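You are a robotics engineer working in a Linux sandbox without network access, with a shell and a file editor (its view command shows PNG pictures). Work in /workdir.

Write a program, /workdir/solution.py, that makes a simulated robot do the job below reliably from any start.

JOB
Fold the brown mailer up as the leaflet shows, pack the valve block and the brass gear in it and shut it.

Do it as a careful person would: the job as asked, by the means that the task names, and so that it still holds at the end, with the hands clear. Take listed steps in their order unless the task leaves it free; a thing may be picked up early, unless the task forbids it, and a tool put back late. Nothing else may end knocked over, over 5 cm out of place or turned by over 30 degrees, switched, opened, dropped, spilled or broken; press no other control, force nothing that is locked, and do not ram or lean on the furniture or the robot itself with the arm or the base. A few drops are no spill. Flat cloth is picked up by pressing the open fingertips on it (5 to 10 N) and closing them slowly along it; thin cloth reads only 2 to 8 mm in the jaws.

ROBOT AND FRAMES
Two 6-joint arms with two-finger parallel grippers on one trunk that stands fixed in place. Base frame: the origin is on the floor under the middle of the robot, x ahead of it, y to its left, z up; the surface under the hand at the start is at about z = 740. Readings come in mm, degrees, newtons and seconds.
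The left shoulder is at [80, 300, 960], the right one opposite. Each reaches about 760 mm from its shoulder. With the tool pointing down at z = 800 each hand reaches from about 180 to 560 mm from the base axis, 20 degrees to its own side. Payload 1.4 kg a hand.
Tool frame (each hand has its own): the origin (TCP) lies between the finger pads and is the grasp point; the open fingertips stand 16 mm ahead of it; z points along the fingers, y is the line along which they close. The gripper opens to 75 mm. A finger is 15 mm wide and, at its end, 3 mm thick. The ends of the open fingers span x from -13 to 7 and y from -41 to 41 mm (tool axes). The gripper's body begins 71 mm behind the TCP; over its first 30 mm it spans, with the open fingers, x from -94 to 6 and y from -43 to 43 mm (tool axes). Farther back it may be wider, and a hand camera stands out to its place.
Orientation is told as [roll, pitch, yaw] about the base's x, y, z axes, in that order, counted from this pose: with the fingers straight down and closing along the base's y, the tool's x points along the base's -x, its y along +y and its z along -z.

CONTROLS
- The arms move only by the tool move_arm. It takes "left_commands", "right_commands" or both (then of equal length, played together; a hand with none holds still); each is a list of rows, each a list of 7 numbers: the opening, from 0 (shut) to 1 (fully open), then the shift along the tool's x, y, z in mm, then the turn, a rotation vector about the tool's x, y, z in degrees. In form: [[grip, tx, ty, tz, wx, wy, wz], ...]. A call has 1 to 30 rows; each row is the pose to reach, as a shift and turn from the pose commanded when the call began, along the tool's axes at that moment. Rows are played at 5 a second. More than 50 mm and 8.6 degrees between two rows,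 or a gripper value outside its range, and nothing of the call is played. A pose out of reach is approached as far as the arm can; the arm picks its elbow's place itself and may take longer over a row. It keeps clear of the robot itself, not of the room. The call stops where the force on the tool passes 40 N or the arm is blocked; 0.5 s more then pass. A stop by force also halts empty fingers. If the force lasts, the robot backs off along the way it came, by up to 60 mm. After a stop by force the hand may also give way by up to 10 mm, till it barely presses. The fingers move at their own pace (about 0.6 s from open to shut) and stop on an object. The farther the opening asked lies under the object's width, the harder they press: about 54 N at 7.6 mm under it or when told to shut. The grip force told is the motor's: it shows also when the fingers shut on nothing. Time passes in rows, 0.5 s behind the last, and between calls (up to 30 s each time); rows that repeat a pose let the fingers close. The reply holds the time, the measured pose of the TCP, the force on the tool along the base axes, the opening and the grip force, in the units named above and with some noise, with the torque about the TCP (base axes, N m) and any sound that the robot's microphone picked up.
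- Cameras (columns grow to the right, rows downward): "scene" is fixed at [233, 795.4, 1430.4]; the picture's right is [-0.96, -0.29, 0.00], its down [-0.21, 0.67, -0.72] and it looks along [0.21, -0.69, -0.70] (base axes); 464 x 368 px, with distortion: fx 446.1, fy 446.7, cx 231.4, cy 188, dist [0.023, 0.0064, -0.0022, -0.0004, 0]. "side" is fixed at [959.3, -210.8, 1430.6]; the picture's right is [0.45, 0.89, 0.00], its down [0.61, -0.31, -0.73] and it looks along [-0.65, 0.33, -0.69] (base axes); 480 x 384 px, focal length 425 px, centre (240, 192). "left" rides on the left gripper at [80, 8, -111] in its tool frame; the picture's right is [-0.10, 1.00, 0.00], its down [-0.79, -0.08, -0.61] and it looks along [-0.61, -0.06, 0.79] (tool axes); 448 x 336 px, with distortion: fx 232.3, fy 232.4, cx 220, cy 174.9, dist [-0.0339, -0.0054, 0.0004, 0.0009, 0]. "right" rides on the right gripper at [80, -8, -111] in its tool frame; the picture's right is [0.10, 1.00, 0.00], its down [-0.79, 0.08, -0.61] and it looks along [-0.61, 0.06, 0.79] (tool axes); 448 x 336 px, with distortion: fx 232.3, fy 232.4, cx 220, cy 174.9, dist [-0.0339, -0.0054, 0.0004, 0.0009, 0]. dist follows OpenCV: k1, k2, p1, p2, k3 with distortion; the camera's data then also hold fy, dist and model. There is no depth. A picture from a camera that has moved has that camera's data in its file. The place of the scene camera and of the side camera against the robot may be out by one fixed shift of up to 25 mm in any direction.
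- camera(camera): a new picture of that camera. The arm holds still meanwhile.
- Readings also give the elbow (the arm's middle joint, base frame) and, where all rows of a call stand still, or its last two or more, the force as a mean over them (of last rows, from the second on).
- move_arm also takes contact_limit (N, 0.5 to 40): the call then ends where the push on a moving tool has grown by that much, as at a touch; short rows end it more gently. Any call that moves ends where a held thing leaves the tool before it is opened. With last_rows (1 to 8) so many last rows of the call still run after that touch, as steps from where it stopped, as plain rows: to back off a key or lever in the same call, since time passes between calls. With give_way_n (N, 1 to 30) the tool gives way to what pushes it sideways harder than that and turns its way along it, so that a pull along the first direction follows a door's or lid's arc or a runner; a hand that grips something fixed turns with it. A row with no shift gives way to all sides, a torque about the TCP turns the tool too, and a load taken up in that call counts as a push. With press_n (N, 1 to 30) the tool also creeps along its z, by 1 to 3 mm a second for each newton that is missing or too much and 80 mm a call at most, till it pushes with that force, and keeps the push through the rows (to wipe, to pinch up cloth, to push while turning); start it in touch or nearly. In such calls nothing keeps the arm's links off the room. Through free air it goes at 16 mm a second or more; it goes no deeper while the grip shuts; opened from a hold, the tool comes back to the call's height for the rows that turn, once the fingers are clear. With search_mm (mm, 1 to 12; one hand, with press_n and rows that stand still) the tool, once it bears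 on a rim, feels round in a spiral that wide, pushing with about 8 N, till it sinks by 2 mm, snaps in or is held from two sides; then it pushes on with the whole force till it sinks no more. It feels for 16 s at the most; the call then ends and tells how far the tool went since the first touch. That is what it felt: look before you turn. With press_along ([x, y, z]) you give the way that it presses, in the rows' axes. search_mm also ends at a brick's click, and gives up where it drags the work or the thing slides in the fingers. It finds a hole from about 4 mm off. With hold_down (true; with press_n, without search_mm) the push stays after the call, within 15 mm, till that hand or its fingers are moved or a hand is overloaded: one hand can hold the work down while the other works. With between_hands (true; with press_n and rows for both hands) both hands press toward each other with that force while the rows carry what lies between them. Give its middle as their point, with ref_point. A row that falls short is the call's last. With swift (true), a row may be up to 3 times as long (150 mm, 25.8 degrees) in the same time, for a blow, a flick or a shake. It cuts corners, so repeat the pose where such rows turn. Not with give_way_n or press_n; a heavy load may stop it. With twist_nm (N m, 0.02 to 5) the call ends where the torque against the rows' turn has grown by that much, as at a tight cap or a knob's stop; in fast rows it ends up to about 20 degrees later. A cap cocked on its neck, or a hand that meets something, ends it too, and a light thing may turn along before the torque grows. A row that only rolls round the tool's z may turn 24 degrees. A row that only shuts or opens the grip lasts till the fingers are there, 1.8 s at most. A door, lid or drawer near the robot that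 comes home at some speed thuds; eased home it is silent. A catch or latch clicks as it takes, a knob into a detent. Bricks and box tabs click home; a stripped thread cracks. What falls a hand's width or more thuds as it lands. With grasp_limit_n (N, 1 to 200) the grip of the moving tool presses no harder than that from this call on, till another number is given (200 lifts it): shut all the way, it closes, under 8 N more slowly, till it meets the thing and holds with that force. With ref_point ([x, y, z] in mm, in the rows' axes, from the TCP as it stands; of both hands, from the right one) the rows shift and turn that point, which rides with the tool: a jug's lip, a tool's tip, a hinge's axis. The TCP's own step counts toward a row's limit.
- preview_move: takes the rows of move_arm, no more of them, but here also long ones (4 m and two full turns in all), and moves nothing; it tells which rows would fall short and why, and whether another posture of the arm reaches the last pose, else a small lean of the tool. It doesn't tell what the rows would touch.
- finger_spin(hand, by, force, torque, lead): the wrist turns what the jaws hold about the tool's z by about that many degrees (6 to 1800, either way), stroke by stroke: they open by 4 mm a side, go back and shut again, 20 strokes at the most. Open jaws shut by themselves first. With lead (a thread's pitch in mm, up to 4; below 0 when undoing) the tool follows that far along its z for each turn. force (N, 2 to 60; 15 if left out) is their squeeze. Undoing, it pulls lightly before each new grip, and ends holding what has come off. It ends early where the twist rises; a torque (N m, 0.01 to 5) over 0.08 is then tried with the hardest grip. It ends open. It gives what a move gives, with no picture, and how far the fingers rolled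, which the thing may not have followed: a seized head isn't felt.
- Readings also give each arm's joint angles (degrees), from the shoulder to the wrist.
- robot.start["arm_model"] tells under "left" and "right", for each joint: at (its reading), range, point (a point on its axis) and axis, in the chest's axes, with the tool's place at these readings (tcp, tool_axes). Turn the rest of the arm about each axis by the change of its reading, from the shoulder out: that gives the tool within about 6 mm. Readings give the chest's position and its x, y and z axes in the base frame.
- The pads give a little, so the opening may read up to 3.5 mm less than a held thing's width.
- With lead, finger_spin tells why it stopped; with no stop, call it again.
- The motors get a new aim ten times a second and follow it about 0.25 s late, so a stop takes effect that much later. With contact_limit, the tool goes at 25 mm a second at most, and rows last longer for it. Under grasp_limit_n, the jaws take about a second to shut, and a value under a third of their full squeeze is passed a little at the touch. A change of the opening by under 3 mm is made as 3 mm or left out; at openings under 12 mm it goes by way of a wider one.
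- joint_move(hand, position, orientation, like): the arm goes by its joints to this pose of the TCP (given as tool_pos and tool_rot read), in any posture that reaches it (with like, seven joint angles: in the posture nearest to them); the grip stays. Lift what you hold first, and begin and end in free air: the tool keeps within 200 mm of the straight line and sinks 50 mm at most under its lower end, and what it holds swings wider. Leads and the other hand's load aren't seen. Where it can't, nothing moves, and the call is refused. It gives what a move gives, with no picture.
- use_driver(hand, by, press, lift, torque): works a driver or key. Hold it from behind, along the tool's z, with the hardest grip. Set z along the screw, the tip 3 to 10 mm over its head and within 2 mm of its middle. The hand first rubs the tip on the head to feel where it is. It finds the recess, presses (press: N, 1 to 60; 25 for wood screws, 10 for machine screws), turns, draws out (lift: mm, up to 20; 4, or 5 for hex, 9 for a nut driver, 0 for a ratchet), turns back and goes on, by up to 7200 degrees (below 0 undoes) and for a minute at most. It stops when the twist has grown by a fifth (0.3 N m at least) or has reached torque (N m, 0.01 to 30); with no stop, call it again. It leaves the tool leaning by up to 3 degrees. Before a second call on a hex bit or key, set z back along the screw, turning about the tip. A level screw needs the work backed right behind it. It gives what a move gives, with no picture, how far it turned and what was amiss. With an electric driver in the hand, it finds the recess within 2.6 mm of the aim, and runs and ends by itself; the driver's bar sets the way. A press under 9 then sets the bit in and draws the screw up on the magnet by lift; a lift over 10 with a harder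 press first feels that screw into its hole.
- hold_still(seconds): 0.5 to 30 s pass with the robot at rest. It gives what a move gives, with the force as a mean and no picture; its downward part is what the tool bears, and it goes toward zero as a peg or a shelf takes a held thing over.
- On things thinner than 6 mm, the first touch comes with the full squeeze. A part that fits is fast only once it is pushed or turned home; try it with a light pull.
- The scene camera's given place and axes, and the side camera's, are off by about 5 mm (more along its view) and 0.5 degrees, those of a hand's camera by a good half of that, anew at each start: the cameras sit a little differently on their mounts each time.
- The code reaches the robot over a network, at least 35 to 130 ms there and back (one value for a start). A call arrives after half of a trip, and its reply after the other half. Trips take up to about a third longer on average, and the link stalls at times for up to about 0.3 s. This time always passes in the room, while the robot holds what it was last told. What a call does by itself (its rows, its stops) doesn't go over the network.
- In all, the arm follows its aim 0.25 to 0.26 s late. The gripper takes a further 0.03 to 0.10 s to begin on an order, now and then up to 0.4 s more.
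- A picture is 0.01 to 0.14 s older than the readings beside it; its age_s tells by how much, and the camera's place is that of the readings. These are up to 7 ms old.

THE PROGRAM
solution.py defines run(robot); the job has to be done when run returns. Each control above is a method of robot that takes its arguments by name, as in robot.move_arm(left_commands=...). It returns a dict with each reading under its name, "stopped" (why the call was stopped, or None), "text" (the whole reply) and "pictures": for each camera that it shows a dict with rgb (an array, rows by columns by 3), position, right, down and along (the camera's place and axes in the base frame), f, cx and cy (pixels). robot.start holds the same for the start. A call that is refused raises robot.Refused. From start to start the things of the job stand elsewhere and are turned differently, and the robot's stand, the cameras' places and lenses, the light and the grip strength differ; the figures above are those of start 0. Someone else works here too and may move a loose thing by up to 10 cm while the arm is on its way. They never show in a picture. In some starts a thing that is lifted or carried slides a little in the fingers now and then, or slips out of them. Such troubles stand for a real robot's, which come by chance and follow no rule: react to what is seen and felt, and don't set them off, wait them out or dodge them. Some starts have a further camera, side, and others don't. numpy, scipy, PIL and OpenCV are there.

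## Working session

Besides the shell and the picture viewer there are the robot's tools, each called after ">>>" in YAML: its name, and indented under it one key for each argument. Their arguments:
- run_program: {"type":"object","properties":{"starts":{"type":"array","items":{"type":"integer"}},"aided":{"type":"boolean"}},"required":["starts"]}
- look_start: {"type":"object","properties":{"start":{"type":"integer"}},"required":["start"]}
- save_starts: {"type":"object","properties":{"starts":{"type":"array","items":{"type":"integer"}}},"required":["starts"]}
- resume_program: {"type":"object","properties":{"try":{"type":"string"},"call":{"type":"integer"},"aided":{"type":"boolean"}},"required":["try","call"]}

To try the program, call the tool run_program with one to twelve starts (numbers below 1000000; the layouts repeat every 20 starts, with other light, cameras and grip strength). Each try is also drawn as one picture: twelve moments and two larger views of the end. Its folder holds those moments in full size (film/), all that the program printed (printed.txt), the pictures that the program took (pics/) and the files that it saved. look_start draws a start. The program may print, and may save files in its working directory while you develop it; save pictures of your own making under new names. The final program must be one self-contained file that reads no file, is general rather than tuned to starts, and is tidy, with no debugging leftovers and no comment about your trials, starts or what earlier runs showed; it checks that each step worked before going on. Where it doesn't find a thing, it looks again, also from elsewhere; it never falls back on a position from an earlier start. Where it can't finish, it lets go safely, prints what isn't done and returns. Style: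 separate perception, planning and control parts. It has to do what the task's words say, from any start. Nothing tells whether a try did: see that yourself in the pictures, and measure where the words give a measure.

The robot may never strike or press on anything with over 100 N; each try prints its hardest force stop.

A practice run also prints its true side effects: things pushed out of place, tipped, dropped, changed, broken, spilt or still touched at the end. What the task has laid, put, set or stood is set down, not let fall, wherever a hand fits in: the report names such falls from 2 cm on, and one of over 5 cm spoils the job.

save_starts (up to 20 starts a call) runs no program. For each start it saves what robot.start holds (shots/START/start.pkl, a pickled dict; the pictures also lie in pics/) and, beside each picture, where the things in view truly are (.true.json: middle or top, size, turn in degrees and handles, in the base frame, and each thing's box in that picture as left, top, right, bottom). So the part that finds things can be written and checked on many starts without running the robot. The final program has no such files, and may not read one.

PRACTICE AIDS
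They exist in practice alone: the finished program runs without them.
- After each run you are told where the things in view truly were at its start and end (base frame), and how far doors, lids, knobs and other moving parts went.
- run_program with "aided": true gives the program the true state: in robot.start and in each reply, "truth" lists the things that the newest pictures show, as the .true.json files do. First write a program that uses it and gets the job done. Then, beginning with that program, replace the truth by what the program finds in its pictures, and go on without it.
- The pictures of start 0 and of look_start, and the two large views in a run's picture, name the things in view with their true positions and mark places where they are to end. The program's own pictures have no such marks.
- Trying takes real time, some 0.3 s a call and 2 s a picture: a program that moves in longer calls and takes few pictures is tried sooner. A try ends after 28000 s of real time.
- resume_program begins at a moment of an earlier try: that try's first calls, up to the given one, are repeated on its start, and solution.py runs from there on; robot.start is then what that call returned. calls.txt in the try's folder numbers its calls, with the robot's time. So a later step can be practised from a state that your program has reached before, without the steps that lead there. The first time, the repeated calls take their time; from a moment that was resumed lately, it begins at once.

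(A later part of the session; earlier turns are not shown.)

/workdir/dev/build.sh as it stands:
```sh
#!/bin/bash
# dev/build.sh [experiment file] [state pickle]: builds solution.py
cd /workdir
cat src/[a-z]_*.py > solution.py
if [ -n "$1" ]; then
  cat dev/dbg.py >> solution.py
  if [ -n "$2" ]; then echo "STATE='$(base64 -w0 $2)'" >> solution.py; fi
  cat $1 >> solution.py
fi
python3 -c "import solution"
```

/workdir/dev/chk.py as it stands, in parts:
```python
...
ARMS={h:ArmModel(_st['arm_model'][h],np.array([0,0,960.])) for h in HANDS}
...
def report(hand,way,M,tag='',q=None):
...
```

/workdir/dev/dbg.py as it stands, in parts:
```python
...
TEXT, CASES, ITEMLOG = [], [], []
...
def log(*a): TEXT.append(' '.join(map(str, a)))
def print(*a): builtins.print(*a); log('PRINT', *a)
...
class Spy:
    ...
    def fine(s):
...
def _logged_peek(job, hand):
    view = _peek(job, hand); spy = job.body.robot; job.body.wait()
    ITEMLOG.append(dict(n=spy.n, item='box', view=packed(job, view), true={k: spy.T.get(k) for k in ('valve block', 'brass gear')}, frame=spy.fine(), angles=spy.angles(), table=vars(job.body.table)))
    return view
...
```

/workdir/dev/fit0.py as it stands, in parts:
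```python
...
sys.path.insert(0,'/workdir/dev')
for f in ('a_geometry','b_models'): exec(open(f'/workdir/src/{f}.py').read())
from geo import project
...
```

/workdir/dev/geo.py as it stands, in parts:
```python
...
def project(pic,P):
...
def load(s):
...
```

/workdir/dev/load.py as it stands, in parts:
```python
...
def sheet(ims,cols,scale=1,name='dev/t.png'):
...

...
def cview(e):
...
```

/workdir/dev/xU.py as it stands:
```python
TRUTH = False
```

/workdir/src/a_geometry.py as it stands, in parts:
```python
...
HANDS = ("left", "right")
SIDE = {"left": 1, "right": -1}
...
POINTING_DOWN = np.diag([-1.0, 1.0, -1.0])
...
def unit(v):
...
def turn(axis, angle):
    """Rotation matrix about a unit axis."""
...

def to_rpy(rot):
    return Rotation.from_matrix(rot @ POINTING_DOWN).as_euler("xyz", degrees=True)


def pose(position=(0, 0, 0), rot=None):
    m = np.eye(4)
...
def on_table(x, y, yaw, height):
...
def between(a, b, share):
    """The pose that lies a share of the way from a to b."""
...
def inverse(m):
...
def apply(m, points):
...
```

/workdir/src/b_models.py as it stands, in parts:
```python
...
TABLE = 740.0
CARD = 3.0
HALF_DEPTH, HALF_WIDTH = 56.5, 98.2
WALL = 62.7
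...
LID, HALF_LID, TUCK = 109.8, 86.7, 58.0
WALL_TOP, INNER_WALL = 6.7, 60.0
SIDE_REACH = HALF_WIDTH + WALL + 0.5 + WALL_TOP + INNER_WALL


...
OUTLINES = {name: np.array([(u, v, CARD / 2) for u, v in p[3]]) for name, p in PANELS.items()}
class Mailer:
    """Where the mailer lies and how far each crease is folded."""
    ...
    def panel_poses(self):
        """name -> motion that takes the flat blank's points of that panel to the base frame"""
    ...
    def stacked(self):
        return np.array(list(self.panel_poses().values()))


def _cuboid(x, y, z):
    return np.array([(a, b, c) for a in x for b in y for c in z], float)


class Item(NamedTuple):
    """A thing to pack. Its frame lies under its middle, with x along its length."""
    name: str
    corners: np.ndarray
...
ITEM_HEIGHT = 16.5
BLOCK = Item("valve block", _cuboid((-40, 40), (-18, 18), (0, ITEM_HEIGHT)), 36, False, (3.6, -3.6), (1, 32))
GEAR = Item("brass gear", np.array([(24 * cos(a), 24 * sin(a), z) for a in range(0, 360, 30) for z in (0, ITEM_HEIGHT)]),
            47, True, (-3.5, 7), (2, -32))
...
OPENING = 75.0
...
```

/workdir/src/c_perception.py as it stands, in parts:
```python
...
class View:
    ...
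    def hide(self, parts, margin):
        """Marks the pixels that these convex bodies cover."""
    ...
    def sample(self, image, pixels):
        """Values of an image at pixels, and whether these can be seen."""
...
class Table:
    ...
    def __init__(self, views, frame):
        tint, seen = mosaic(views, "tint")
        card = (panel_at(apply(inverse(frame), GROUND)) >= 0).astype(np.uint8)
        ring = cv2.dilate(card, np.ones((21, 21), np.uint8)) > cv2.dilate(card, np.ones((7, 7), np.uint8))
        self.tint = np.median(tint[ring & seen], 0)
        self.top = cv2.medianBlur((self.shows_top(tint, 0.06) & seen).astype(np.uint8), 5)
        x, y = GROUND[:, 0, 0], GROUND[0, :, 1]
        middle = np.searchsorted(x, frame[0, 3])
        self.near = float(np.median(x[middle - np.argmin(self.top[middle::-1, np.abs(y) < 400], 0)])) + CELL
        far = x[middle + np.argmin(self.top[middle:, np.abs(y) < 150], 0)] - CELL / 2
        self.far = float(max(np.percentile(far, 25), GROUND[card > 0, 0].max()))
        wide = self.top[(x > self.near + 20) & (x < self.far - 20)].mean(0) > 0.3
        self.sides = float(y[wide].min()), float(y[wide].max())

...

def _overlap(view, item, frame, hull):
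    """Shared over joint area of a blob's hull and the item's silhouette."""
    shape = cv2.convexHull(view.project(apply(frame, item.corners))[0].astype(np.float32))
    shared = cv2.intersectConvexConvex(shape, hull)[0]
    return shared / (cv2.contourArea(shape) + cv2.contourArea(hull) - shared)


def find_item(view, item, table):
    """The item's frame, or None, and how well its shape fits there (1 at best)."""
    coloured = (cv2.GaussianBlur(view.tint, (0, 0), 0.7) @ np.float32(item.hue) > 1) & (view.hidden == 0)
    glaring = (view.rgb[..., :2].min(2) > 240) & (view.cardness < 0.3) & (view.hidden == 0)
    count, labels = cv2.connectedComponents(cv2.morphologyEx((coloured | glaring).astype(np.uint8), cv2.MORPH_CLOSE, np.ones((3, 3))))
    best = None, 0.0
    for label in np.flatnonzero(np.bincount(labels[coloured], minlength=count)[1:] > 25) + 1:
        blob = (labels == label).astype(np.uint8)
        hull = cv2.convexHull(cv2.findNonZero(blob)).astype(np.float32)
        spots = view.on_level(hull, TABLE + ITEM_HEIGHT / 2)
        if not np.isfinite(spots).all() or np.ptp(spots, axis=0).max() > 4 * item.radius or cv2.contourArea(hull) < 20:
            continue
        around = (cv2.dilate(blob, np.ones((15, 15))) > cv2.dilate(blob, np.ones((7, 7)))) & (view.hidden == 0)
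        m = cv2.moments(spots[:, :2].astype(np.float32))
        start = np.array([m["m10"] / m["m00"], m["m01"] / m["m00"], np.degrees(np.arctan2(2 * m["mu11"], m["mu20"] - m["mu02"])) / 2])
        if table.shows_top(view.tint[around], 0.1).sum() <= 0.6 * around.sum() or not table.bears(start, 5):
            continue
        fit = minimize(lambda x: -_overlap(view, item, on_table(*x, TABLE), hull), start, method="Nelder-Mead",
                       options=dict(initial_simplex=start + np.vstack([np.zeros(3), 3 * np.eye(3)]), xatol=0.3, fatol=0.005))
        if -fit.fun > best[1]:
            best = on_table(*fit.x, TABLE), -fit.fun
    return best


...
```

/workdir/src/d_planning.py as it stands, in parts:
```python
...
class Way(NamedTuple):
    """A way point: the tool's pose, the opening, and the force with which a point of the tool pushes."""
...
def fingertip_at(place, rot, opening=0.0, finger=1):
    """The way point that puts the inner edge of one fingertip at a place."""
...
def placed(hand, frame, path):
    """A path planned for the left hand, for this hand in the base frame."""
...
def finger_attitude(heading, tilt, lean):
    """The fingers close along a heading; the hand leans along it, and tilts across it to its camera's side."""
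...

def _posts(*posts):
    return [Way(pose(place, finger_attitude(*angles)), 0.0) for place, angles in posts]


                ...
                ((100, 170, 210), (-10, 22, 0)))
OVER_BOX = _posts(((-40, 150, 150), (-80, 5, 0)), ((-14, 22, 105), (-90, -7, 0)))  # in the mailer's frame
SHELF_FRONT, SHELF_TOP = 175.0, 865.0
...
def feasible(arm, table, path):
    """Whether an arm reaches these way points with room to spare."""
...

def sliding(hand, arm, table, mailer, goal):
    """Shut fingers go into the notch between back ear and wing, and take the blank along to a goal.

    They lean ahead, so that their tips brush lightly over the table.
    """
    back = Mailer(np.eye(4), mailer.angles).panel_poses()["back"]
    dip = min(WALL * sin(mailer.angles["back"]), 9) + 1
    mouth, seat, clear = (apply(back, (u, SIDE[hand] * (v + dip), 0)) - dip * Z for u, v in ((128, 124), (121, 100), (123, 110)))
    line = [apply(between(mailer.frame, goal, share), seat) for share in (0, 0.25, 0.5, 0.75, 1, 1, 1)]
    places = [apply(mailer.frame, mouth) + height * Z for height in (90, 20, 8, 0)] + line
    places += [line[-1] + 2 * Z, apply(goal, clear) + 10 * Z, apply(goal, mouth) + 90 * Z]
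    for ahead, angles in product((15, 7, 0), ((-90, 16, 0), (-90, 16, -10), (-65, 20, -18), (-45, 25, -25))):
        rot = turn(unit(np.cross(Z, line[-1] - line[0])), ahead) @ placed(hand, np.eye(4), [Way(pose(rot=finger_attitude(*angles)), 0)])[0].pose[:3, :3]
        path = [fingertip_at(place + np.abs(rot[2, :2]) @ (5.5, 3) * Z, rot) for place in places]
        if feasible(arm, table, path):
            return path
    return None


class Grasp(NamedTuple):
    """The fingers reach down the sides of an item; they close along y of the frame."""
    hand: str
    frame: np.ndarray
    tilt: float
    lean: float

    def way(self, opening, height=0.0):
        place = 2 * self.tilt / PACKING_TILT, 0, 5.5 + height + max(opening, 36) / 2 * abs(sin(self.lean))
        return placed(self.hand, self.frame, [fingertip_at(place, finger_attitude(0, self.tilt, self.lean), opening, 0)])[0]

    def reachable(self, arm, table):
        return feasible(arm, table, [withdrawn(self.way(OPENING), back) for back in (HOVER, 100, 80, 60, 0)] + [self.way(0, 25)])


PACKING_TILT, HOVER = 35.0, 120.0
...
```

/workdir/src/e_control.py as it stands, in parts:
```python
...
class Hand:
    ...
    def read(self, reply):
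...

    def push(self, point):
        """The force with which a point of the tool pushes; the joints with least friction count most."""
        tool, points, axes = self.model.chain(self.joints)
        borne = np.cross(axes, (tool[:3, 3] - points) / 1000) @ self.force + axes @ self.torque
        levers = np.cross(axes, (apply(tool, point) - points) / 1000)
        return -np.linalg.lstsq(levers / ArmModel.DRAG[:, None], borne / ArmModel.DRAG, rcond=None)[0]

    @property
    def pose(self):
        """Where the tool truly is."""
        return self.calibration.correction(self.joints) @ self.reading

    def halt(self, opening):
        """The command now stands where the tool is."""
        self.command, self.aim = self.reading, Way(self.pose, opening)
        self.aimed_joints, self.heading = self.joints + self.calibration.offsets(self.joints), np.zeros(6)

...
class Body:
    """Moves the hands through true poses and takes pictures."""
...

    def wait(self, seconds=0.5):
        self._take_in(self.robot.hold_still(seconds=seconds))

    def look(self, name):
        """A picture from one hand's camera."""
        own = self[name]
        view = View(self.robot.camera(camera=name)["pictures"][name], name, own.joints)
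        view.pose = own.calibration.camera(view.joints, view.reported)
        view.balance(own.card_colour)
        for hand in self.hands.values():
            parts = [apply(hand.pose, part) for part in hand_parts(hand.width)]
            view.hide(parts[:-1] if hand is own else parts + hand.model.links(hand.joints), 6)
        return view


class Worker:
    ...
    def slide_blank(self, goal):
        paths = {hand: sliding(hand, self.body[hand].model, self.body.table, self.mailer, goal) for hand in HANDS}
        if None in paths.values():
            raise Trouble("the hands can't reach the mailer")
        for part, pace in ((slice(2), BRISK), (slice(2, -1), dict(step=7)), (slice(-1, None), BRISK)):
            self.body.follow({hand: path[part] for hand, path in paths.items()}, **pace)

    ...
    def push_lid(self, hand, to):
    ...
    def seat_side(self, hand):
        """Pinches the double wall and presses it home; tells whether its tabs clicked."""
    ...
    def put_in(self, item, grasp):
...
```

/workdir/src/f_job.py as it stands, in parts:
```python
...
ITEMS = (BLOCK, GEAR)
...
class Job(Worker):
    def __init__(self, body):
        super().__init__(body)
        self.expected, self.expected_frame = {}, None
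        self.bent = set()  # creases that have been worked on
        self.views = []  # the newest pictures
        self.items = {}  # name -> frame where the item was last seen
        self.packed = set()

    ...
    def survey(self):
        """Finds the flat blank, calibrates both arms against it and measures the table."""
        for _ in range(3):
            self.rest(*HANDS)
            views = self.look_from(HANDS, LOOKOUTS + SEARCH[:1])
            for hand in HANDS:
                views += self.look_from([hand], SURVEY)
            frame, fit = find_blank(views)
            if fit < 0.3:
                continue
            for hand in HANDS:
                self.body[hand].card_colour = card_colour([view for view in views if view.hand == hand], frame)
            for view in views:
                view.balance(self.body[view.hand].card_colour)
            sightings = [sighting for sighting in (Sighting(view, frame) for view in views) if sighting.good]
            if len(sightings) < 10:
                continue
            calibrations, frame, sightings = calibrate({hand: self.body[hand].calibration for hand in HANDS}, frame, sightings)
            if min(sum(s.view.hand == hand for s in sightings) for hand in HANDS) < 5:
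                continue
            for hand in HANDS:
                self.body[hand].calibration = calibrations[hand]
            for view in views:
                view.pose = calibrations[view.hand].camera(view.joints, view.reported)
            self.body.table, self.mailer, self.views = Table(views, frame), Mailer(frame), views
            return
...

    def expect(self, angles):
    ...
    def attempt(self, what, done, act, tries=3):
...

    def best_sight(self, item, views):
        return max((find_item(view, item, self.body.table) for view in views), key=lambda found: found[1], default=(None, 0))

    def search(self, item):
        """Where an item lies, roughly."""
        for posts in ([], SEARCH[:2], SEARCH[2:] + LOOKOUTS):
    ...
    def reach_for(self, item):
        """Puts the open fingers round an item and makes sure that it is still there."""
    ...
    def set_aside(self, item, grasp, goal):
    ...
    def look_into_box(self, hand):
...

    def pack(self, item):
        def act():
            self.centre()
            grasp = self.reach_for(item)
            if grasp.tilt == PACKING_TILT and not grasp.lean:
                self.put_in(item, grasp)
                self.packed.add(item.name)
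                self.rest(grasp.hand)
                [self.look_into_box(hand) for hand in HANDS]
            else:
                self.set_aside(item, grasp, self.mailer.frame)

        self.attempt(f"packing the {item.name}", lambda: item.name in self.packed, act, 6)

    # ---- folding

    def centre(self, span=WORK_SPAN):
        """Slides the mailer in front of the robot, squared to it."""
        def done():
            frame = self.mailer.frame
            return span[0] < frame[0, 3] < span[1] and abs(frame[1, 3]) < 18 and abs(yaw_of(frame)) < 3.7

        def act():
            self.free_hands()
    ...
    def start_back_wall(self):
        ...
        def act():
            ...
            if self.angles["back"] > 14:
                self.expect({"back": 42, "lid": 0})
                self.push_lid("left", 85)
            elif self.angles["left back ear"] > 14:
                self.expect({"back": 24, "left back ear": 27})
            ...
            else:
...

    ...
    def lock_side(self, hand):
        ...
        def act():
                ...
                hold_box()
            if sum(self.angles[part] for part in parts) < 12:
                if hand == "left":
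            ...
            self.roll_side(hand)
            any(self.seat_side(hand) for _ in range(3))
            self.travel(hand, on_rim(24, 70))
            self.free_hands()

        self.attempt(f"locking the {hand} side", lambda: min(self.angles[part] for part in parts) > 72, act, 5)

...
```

View /workdir/dev/t.png

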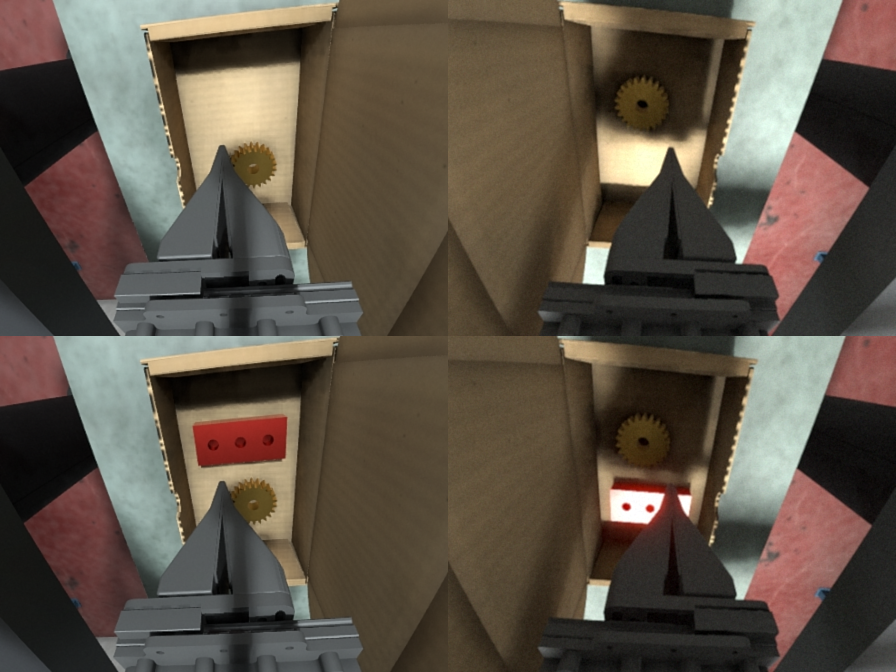

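```bash
cd /workdir && cat > dev/v1.py <<'E'
exec(open('/workdir/dev/load.py').read())
E=[e for e in pickle.load(open('/workdir/runs/084_start17/items.pkl','rb')) if e['item']=='box']
ims=[]
for e in E[2:]:
    v=cview(e['view'])
    for it in (GEAR,BLOCK):
        s=cv2.GaussianBlur(v.tint,(0,0),0.7)@np.float32(it.hue)
        ims.append(cv2.applyColorMap(np.clip(s*60,0,255).astype(np.uint8),cv2.COLORMAP_JET)[:260,100:380,::-1])
        c=np.array(e['true'][it.name]['centre'])+[8,8,8]; px=v.project(c)[0].astype(int); print(it.name,np.round(v.tint[px[1],px[0]].astype(float),2).tolist(),s[px[1],px[0]])
    for p in ((-40,-60,3),(40,-80,3),(0,85,3),(55,0,30),(-55,40,30),(-55,-40,30)):
        px=v.project(apply(e['frame'],p))[0].astype(int); print(p,v.rgb[px[1],px[0]],np.round(v.tint[px[1]-2:px[1]+3,px[0]-2:px[0]+3].mean((0,1)).astype(float),2).tolist())
sheet(ims,4,0.8)
E
python3 dev/v1.py
```

```text
brass gear [0.07, 0.45] 2.9674225
valve block [1.1, -0.07] 4.236546
(-40, -60, 3) [83 86 87] [-0.14, -0.24]
(40, -80, 3) [160 144 111] [0.01, 0.01]
(0, 85, 3) [16 11  6] [0.13, 0.15]
(55, 0, 30) [68 54 36] [0.1, 0.12]
(-55, 40, 30) [50 40 25] [0.11, 0.14]
(-55, -40, 30) [67 53 34] [0.12, 0.15]
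brass gear [0.22, 0.71] 3.995112
valve block [-0.13, -0.26] 0.46950746
(-40, -60, 3) [41 30 19] [0.15, 0.17]
(40, -80, 3) [97 82 61] [0.05, 0.02]
(0, 85, 3) [65 47 43] [0.2, -0.17]
(55, 0, 30) [60 44 29] [0.18, 0.1]
(-55, 40, 30) [62 44 26] [0.21, 0.18]
(-55, -40, 30) [43 32 20] [0.13, 0.11]
```

View /workdir/dev/t.png

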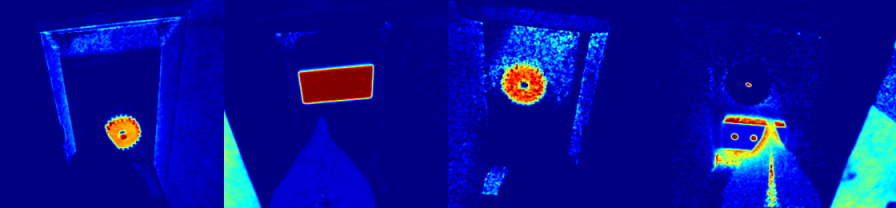

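```bash
cd /workdir && cp -r src dev/src_c10 && python3 - <<'E'
import re
def sub(f,a,b,n=1):
    s=open(f).read(); assert s.count(a)>=1,(f,a); open(f,'w').write(s.replace(a,b) if n==0 else s.replace(a,b,n))
A,B,C,D,E_,F=['src/'+x for x in ('a_geometry.py','b_models.py','c_perception.py','d_planning.py','e_control.py','f_job.py')]
rpy='''def to_rpy(rot):
    return Rotation.from_matrix(rot @ POINTING_DOWN).as_euler("xyz", degrees=True)


'''
sub(A,rpy,'')
s=open(E_).read(); push=s[s.index('    def push(self, point):'):s.index('    @property\n    def pose')]; wait=s[s.index('    def wait(self'):s.index('    def look(self')]
sub(E_,push,''); sub(E_,wait,'')
import textwrap
sub('dev/dbg.py',"AB = {", rpy+textwrap.dedent(push)+textwrap.dedent(wait)+"Hand.push, Body.wait = push, wait\nAB = {")
sub(B,'''WALL_TOP, INNER_WALL = 6.7, 60.0
SIDE_REACH = HALF_WIDTH + WALL + 0.5 + WALL_TOP + INNER_WALL
''','')
sub(B,'''        return np.array(list(self.panel_poses().values()))
''','''        return np.array(list(self.panel_poses().values()))

    def outlines(self):
        """name -> corners of that panel in the base frame"""
        return {name: apply(m, OUTLINES[name]) for name, m in self.panel_poses().items()}

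    def height(self, panel):
        """How far a panel reaches up from the table."""
        return self.outlines()[panel][:, 2].max() - TABLE
''')
sub(C,'self.top','top',0)
sub(C,'''    coloured = (cv2.GaussianBlur(view.tint, (0, 0), 0.7) @ np.float32(item.hue) > 1) & (view.hidden == 0)
''','''    coloured = _coloured(view, item, 1)
''')
sub(C,'''def _overlap(''','''def _coloured(view, item, least):
    return (cv2.GaussianBlur(view.tint, (0, 0), 0.7) @ np.float32(item.hue) > least) & (view.hidden == 0)


def share_in_box(view, item, frame):
    """How much of an item's top a view from above shows between the walls of the box."""
    spots = np.stack(np.meshgrid(np.arange(-54, 55), np.arange(-88, 89), [CARD + ITEM_HEIGHT]), -1)[:, :, 0]
    shown, seen = view.sample(_coloured(view, item, 1.8).astype(np.uint8), view.project(apply(frame, spots))[0])
    top = cv2.contourArea(cv2.convexHull(item.corners[:, :2].astype(np.float32)))
    return cv2.medianBlur(shown * seen, 5).sum() / top


def _overlap(''')
s=open(D).read(); old=s[s.index('def sliding('):s.index('class Grasp')]
sub(D,old,'''class Purchase(NamedTuple):
    """Where shut fingertips bear on the blank's rim to slide it: they come down at the mouth and move in to the seat."""
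    mouth: tuple
    seat: tuple
    attitudes: tuple


NOTCH = Purchase((128, 125), (121, 101), ((-90, 16, 0), (-90, 16, -10), (-65, 20, -18), (-45, 25, -25)))
BETWEEN_TABS = Purchase((0, 246), (0, 225), ((-90, -6, 0), (-90, 0, 0), (-45, 0, 0)))


def sliding(hand, arm, table, purchase, start, goal):
    """The path that takes the blank from one frame to another. The fingers lean ahead, so that their tips brush the table lightly."""
    mouth, seat = (np.array([u, SIDE[hand] * v, -1.0]) for u, v in purchase[:2])
    line = [apply(between(start, goal, share), seat) for share in (0, 0.25, 0.5, 0.75, 1, 1, 1)]
    places = [apply(start, mouth) + height * Z for height in (90, 20, 8, 0)] + line
    places += [line[-1] + 2 * Z, apply(goal, 0.6 * seat + 0.4 * mouth) + 10 * Z, apply(goal, mouth) + 90 * Z]
    for ahead, angles in product((15, 7, 0), purchase.attitudes):
        upright = placed(hand, np.eye(4), [Way(pose(rot=finger_attitude(*angles)), 0)])[0].pose[:3, :3]
        rot = turn(unit(np.cross(Z, line[-1] - line[0])), ahead) @ upright
        path = [fingertip_at(place + np.abs(rot[2, :2]) @ (5.5, 3) * Z, rot) for place in places]
        if feasible(arm, table, path):
            return path
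    return None


''')
sub(E_,'''        paths = {hand: sliding(hand, self.body[hand].model, self.body.table, self.mailer, goal) for hand in HANDS}
''','''        """The notches rise with the back wall, and a push up there would tip the blank over."""
        purchase = NOTCH if self.mailer.angles["back"] < 5 else BETWEEN_TABS
        paths = {hand: sliding(hand, self.body[hand].model, self.body.table, purchase, self.mailer.frame, goal) for hand in HANDS}
''')
sub(F,'''                self.expect({"back": 42, "lid": 0})
                self.push_lid("left", 85)''','''                self.expect({"back": 40, "lid": 0})
                self.push_lid("left", 90)''')
sub(F,'''    def best_sight(self, item, views):
''','''    def best_sight(self, item, views):
        raised = [outline for outline in self.mailer.outlines().values() if outline[:, 2].max() > TABLE + 20]
        for view in views:
            view.hide(raised, 2)
''')
s=open(F).read(); old=s[s.index('    def pack(self'):s.index('    # ---- folding')]
sub(F,old,'''    def pack(self, item):
        def act():
            self.centre()
            grasp = self.reach_for(item)
            if grasp.tilt == PACKING_TILT and not grasp.lean:
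                self.brought.add(item.name)
                self.put_in(item, grasp)
            else:
                self.set_aside(item, grasp, self.mailer.frame)

        def done():
            hands = sorted(HANDS, key=lambda hand: -SIDE[hand] * item.spot[1])
            return item.name in self.brought and any(share_in_box(self.look_into_box(hand), item, self.mailer.frame) > 0.2 for hand in hands)

        self.attempt(f"packing the {item.name}", done, act, 6)

''')
sub(F,'self.packed = set()','self.brought = set()  # items that have been carried to the box')
sub(F,'if sum(self.angles[part] for part in parts) < 12:','if self.mailer.height(f"{hand} inner") < 22:')
sub(F,'''            any(self.seat_side(hand) for _ in range(3))
''','''            for _ in range(3):
                if self.seat_side(hand):
                    break
''')
sub(F,'''        self.attempt(f"locking the {hand} side", lambda: min(self.angles[part] for part in parts) > 72, act, 5)''',
'''        def done():
            outer, rim, inner = (self.angles[part] for part in parts)
            return outer > 80 and rim + inner > 150

        self.attempt(f"locking the {hand} side", done, act, 5)''')
sub(D,'''def _posts(*posts):
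    return [Way(pose(place, finger_attitude(*angles)), 0.0) for''','''def _posts(*posts, opening=0.0):
    return [Way(pose(place, finger_attitude(*angles)), opening) for''')
sub(D,'(-90, -7, 0)))  #','(-90, -7, 0)), opening=OPENING)  #')
sub('dev/dbg.py',"spy = job.body.robot; job.body.wait()\n    ITEMLOG","spy = job.body.robot; job.body.wait(); log(f'#{spy.n} PEEK', hand, *[f'{i.name} {share_in_box(view, i, job.mailer.frame):.2f} {apply(inverse(spy.fine()), spy.T[i.name][\"centre\"])}' for i in ITEMS])\n    ITEMLOG")
E
cat > dev/sub.py <<'E'
def sub(f,a,b,n=1):
    s=open(f).read(); assert s.count(a)>=1,(f,a); open(f,'w').write(s.replace(a,b) if n==0 else s.replace(a,b,n))
def cut(f,a,b):
    s=open(f).read(); return s[s.index(a):s.index(b,s.index(a))]
A,B,C,D,E_,F=['/workdir/src/'+x for x in ('a_geometry.py','b_models.py','c_perception.py','d_planning.py','e_control.py','f_job.py')]
E
cat > dev/v1.py <<'E'
exec(open('/workdir/dev/load.py').read())
for e in pickle.load(open('/workdir/runs/084_start17/items.pkl','rb')):
    if e['item']=='box': print([round(share_in_box(cview(e['view']),i,e['frame']),2) for i in ITEMS])
for x0,x1,B in ((284,362,40),(340,414,40),(420,360,23),(300,362,23)):
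    M=Mailer(on_table(x0,10,2,TABLE),{'back':B,'left back ear':27}); g=on_table(x1,0,0,TABLE)
    for h in HANDS:
        p=sliding(h,ARMS[h],None,BETWEEN_TABS,M.frame,g)
        report(h,p[4],M,h); report(h,p[8],Mailer(g,M.angles))
E
python3 dev/v1.py; cat dev/d20.py | head -30
```

```text
[np.float64(0.0), np.float64(0.64)]
[np.float64(0.0), np.float64(1.01)]
[np.float64(1.02), np.float64(0.66)]
[np.float64(0.41), np.float64(0.95)]
    left miss=0 q=[ 27  33 124  40  90 -64] marg=48(j3) low=40 xmin=252 xmax=360 li:-3@a
         miss=0 q=[ 22  45 100  52  92 -68] marg=36(j3) low=40 xmin=338 xmax=446 li:-3@a
   right miss=0 q=[ 27  34 120  41  87 -64] marg=47(j3) low=44 xmin=268 xmax=376 ri:-3@A
         miss=0 q=[ 21  44 102  50  88 -70] marg=38(j3) low=44 xmin=339 xmax=446 ri:-3@A
    left miss=0 q=[ 23  40 110  47  91 -68] marg=41(j3) low=40 xmin=308 xmax=416 li:-3@a
         miss=0 q=[ 20  54  83  60  92 -71] marg=28(j3) low=40 xmin=390 xmax=498 li:-3@a
   right miss=0 q=[ 23  42 105  48  88 -68] marg=40(j3) low=44 xmin=324 xmax=432 ri:-3@A
         miss=0 q=[ 18  52  85  58  89 -73] marg=30(j3) low=44 xmin=391 xmax=498 ri:-3@A
    left miss=0 q=[ 24  34 121  15 104 -66] marg=52(j5) low=39 xmin=339 xmax=437 li:-3@A
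         miss=0 q=[ 30  28 132  11 105 -60] marg=43(j2) low=39 xmin=287 xmax=385 li:-3@A
   right miss=0 q=[ 24  35 118  15  99 -66] marg=52(j5) low=44 xmin=354 xmax=451 ri:-3@a
         miss=0 q=[ 27  26 135   8 100 -63] marg=40(j2) low=44 xmin=287 xmax=383 ri:-3@a
    left miss=0 q=[ 26  35 120  42  91 -65] marg=46(j3) low=40 xmin=268 xmax=376 li:-3@a
         miss=0 q=[ 23  45 100  52  92 -68] marg=36(j3) low=40 xmin=338 xmax=446 li:-3@a
   right miss=0 q=[ 26  36 116  43  87 -66] marg=45(j3) low=44 xmin=284 xmax=391 ri:-3@A
         miss=0 q=[ 20  43 102  50  88 -71] marg=38(j3) low=44 xmin=339 xmax=446 ri:-3@A
exec(open('/workdir/dev/dry.py').read())
j=dry(379,4,-8)
for name,step in j.steps()[2:]:
    if name in('gear','valve block'): continue
    print('==',name)
    try: step()
    except (Unfinished,Trouble) as t: print('FAIL',t)
```

```bash
cd /workdir && python3 dev/d20.py | tail -12 && dev/build.sh dev/xU.py
```

```text
193 act:298>hold_box:293 T {'l:tuck': (5, '23/26'), 'l:lo': (6, '26/26'), 'l:lr': (6, '21/26'), 'l:li': (7, '26/26'), 'l:lbe': (8, '23/26'), 'l:lid': (6, '25/26'), 'l:lfe': (8, '25/26'), 'l:lw': (5, '26/26')}
195 act:304>lift_edge:241 T {'r:rw': (0, '18/18')}
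204 act:309>raise_side:314 w {'r:table': (11, '4/29')}
236 attempt:94>act:316 T {'r:lid': (6, '1/6'), 'r:tuck': (5, '3/6'), 'r:rfe': (8, '1/6'), 'r:rbe': (8, '1/6'), 'r:rw': (7, '1/6')}
238 free_hands:199>let_go:195 T {'l:lid': (7, '1/9'), 'l:lw': (9, '1/9'), 'l:lo': (9, '1/9'), 'l:lr': (9, '1/9'), 'l:li': (8, '1/9'), 'l:tuck': (8, '2/9')}
239 rest:37>rest:172 T {'r:tuck': (7, '1/20')}
== left wing
252 free_hands:199>let_go:195 T {'r:front': (7, '4/9')}
== right wing
266 free_hands:199>let_go:195 T {'l:front': (6, '4/9')}
== lid
299 shut_lid:440>press_lid:446 T {'l:lid': (-10, '1/10'), 'l:tuck': (-10, '1/10')}
```

>>> run_program:
  starts: [3,9,13,16,12,18,19,0,5,7]
  aided: true

```text
start 3: the program ran to its end; ended at 388 s after 213 calls; force stops 0; side effects: none; picture: runs/085_start3/film.png
truly, at the start (base frame, mm): brown mailer middle [256.0, 134.0, 741.0], turned -90.0 degrees; valve block middle [368.0, 377.0, 748.0], turned -47.0 degrees; brown mailer inside top [260.0, 134.0, 743.0], turned -90.0 degrees; brass gear middle [369.0, -213.0, 748.0], turned -121.0 degrees; brown mailer right wall top middle [257.0, -30.0, 741.0], turned to 0.0 degrees (shut 90.0, open 0.0); brown mailer right inner wall middle [257.0, -65.0, 741.0], turned to 0.0 degrees (shut 90.0, open 0.0); brown mailer right outer wall middle [257.0, 4.0, 741.0], turned to -0.0 degrees (shut 90.0, open 0.0); brown mailer right back ear middle [344.0, 15.0, 741.0], turned to 0.0 degrees (shut 90.0, open 0.0); brown mailer right front ear middle [170.0, 14.0, 741.0], turned to -0.0 degrees (shut 90.0, open 0.0); brown mailer right lid wing middle [432.0, 25.0, 741.0], turned to 0.0 degrees (shut 90.0, open 0.0); brown mailer left back ear middle [343.0,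 255.0, 741.0], turned to 0.0 degrees (shut 90.0, open 0.0); brown mailer left outer wall middle [256.0, 264.0, 741.0], turned to -0.0 degrees (shut 90.0, open 0.0); brown mailer back wall middle [345.0, 135.0, 741.0], turned to -0.0 degrees (shut 90.0, open 0.0); brown mailer left wall top middle [256.0, 299.0, 741.0], turned to 0.0 degrees (shut 90.0, open 0.0); brown mailer front wall middle [169.0, 134.0, 741.0], turned to 0.0 degrees (shut 90.0, open 0.0); brown mailer left inner wall middle [256.0, 334.0, 741.0], turned to 0.0 degrees (shut 90.0, open 0.0)
truly, at the end (base frame, mm): brown mailer middle [297.0, 19.0, 742.0], turned -92.0 degrees; valve block middle [428.0, 395.0, 748.0], turned 0.0 degrees; brown mailer inside top [301.0, 19.0, 743.0], turned -92.0 degrees; brass gear middle [429.0, -396.0, 748.0], turned -165.0 degrees; brown mailer left inner wall middle [304.0, 218.0, 742.0], turned to -0.0 degrees (shut 90.0, open 0.0); brown mailer left wall top middle [303.0, 184.0, 742.0], turned to 0.0 degrees (shut 90.0, open 0.0); brown mailer right inner wall middle [289.0, -180.0, 742.0], turned to -0.0 degrees (shut 90.0, open 0.0); brown mailer left outer wall middle [302.0, 149.0, 742.0], turned to 0.0 degrees (shut 90.0, open 0.0); brown mailer left back ear middle [381.0, 133.0, 764.0], turned to 28.4 degrees (shut 90.0, open 0.0); brown mailer right wall top middle [290.0, -146.0, 742.0], turned to 0.0 degrees (shut 90.0, open 0.0); brown mailer left front ear middle [215.0, 142.0, 742.0], turned to 0.0 degrees (shut 90.0, open 0.0); brown mailer right outer wall middle [292.0, -111.0, 742.0], turned to 0.0 degrees (shut 90.0, open 0.0); brown mailer right back ear middle [376.0, -104.0, 753.0], turned to 0.0 degrees (shut 90.0, open 0.0);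 brown mailer left lid wing middle [466.0, 123.0, 787.0], turned to 0.0 degrees (shut 90.0, open 0.0); brown mailer right lid wing middle [458.0, -97.0, 787.0], turned to 0.0 degrees (shut 90.0, open 0.0); brown mailer right front ear middle [206.0, -98.0, 742.0], turned to 0.0 degrees (shut 90.0, open 0.0)
truly, parts that move: brown mailer right wall top turns from 90 (shut) to 0 (open) degrees: 0 at the start, 0 to 0 on the way, 0 at the end; brown mailer right inner wall turns from 90 (shut) to 0 (open) degrees: 0 at the start, 0 to 0 on the way, -0 at the end; brown mailer right outer wall turns from 90 (shut) to 0 (open) degrees: -0 at the start, -0 to -0 on the way, 0 at the end; brown mailer right back ear turns from 90 (shut) to 0 (open) degrees: 0 at the start, 0 to 0 on the way, 0 at the end; brown mailer right front ear turns from 90 (shut) to 0 (open) degrees: -0 at the start, -0 to -0 on the way, 0 at the end; brown mailer right lid wing turns from 90 (shut) to 0 (open) degrees: 0 at the start, 0 to 0 on the way, 0 at the end; brown mailer left back ear turns from 90 (shut) to 0 (open) degrees: 0 at the start, 0 to 61.4 on the way, 28.4 at the end; brown mailer left outer wall turns from 90 (shut) to 0 (open) degrees: -0 at the start, -0 to -0 on the way, 0 at the end
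raising the back wall: there is no room for the hand
raising the back wall: there is no room for the hand
raising the back wall: there is no room for the hand
raising the back wall: there is no room for the hand
raising the back wall: there is no room for the hand
raising the back wall: there is no room for the hand
STOPPED 2 raising the back wall
296.6 19.0 y-2.0 t0 B=23? lbe=28

start 9: the program ran to its end; ended at 1186 s after 542 calls; force stops 1, the hardest at 47 N; side effects: none; picture: runs/085_start9/film.png
truly, at the start (base frame, mm): brown mailer middle [295.0, -116.0, 741.0], turned -63.0 degrees; valve block middle [427.0, 144.0, 748.0], turned 48.0 degrees; brown mailer inside top [298.0, -114.0, 743.0], turned -63.0 degrees; brass gear middle [444.0, -345.0, 748.0], turned 71.0 degrees; brown mailer left back ear middle [318.0, 30.0, 741.0], turned to 0.0 degrees (shut 90.0, open 0.0); brown mailer left outer wall middle [236.0, 1.0, 741.0], turned to -0.0 degrees (shut 90.0, open 0.0); brown mailer left wall top middle [221.0, 32.0, 741.0], turned to 0.0 degrees (shut 90.0, open 0.0); brown mailer left inner wall middle [205.0, 62.0, 741.0], turned to 0.0 degrees (shut 90.0, open 0.0); brown mailer right front ear middle [271.0, -262.0, 741.0], turned to -0.0 degrees (shut 90.0, open 0.0); brown mailer right outer wall middle [353.0, -232.0, 741.0], turned to -0.0 degrees (shut 90.0, open 0.0); brown mailer right wall top middle [369.0, -263.0, 741.0], turned to 0.0 degrees (shut 90.0, open 0.0); brown mailer right inner wall middle [384.0, -294.0, 741.0], turned to 0.0 degrees (shut 90.0, open 0.0); brown mailer left lid wing middle [401.0, 61.0, 741.0], turned to 0.0 degrees (shut 90.0, open 0.0); brown mailer left front ear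 middle [163.0, -47.0, 741.0], turned to -0.0 degrees (shut 90.0, open 0.0); brown mailer back wall middle [373.0, -76.0, 741.0], turned to -0.0 degrees (shut 90.0, open 0.0); brown mailer front wall middle [216.0, -155.0, 741.0], turned to 0.0 degrees (shut 90.0, open 0.0)
truly, at the end (base frame, mm): brown mailer middle [422.0, 209.0, 741.0], turned -83.0 degrees; valve block middle [433.0, 397.0, 748.0], turned 0.0 degrees; brass gear middle [369.0, -34.0, 748.0], turned 41.0 degrees; brown mailer tuck flap middle [421.0, 209.0, 929.0], turned to 1.4 degrees (shut 90.0, open 0.0); brown mailer left lid wing middle [443.0, 322.0, 855.0], turned to -1.3 degrees (shut 90.0, open 0.0); brown mailer left wall top middle [411.0, 303.0, 805.0], turned to 87.8 degrees (shut 90.0, open 0.0); brown mailer left front ear middle [379.0, 299.0, 772.0], turned to 89.5 degrees (shut 90.0, open 0.0); brown mailer lid middle [456.0, 213.0, 854.0], turned to 25.3 degrees (shut 90.0, open 0.0); brown mailer left inner wall middle [411.0, 299.0, 774.0], turned to 91.6 degrees (shut 90.0, open 0.0); brown mailer left outer wall middle [410.0, 307.0, 773.0], turned to 89.6 degrees (shut 90.0, open 0.0); brown mailer front wall middle [365.0, 202.0, 773.0], turned to 89.4 degrees (shut 90.0, open 0.0); brown mailer left back ear middle [442.0, 307.0, 772.0], turned to 89.5 degrees (shut 90.0, open 0.0); brown mailer back wall middle [478.0, 215.0, 773.0], turned to 89.4 degrees (shut 90.0, open 0.0); brown mailer right wall top middle [432.0, 114.0, 805.0], turned to 77.6 degrees (shut 90.0, open 0.0); brown mailer right lid wing middle [469.0, 103.0, 855.0], turned to -1.4 degrees (shut 90.0, open 0.0); brown mailer right front ear middle [401.0, 111.0, 772.0], turned to 89.5 degrees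 (shut 90.0, open 0.0)
truly, parts that move: brown mailer left back ear turns from 90 (shut) to 0 (open) degrees: 0 at the start, 0 to 161.7 on the way, 89.5 at the end; brown mailer left outer wall turns from 90 (shut) to 0 (open) degrees: -0 at the start, -0 to 90.4 on the way, 89.6 at the end; brown mailer left wall top turns from 90 (shut) to 0 (open) degrees: 0 at the start, 0 to 91.9 on the way, 87.8 at the end; brown mailer left inner wall turns from 90 (shut) to 0 (open) degrees: 0 at the start, 0 to 107.5 on the way, 91.6 at the end; brown mailer right front ear turns from 90 (shut) to 0 (open) degrees: -0 at the start, -73.4 to 172 on the way, 89.5 at the end; brown mailer right outer wall turns from 90 (shut) to 0 (open) degrees: -0 at the start, -0 to 90.4 on the way, 89.7 at the end; brown mailer right wall top turns from 90 (shut) to 0 (open) degrees: 0 at the start, 0 to 79.9 on the way, 77.6 at the end; brown mailer right inner wall turns from 90 (shut) to 0 (open) degrees: 0 at the start, 0 to 108.4 on the way, 101.6 at the end
raising the back wall: there is no room for the hand
raising the back wall: there is no room for the hand
locking the right side: stopped in row 8 (right hand): the force on the tool passed its limit at 47 N (the readings are from after the stop); the commanded pose is now the measured one
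STOPPED 10 row 11 (row 11: joint 4 at its end (1 is at the shoulder); short by 5.0 mm and 1.0 degrees)
421.6 208.6 y6.7 t0 L=25 rr=78 ri=102?

start 13: the program ran to its end; ended at 1692 s after 778 calls; force stops 0; side effects: none; picture: runs/085_start13/film.png
truly, at the start (base frame, mm): brown mailer middle [271.0, 70.0, 741.0], turned -63.0 degrees; valve block middle [439.0, 318.0, 748.0], turned 10.0 degrees; brown mailer inside top [274.0, 72.0, 743.0], turned -63.0 degrees; brass gear middle [524.0, -304.0, 748.0], turned -5.0 degrees; brown mailer left inner wall middle [181.0, 248.0, 741.0], turned to 0.0 degrees (shut 90.0, open 0.0); brown mailer left wall top middle [197.0, 217.0, 741.0], turned to 0.0 degrees (shut 90.0, open 0.0); brown mailer left back ear middle [294.0, 216.0, 741.0], turned to 0.0 degrees (shut 90.0, open 0.0); brown mailer left lid wing middle [377.0, 247.0, 741.0], turned to 0.0 degrees (shut 90.0, open 0.0); brown mailer left outer wall middle [212.0, 186.0, 741.0], turned to -0.0 degrees (shut 90.0, open 0.0); brown mailer right inner wall middle [360.0, -108.0, 741.0], turned to 0.0 degrees (shut 90.0, open 0.0); brown mailer left front ear middle [139.0, 138.0, 741.0], turned to -0.0 degrees (shut 90.0, open 0.0)
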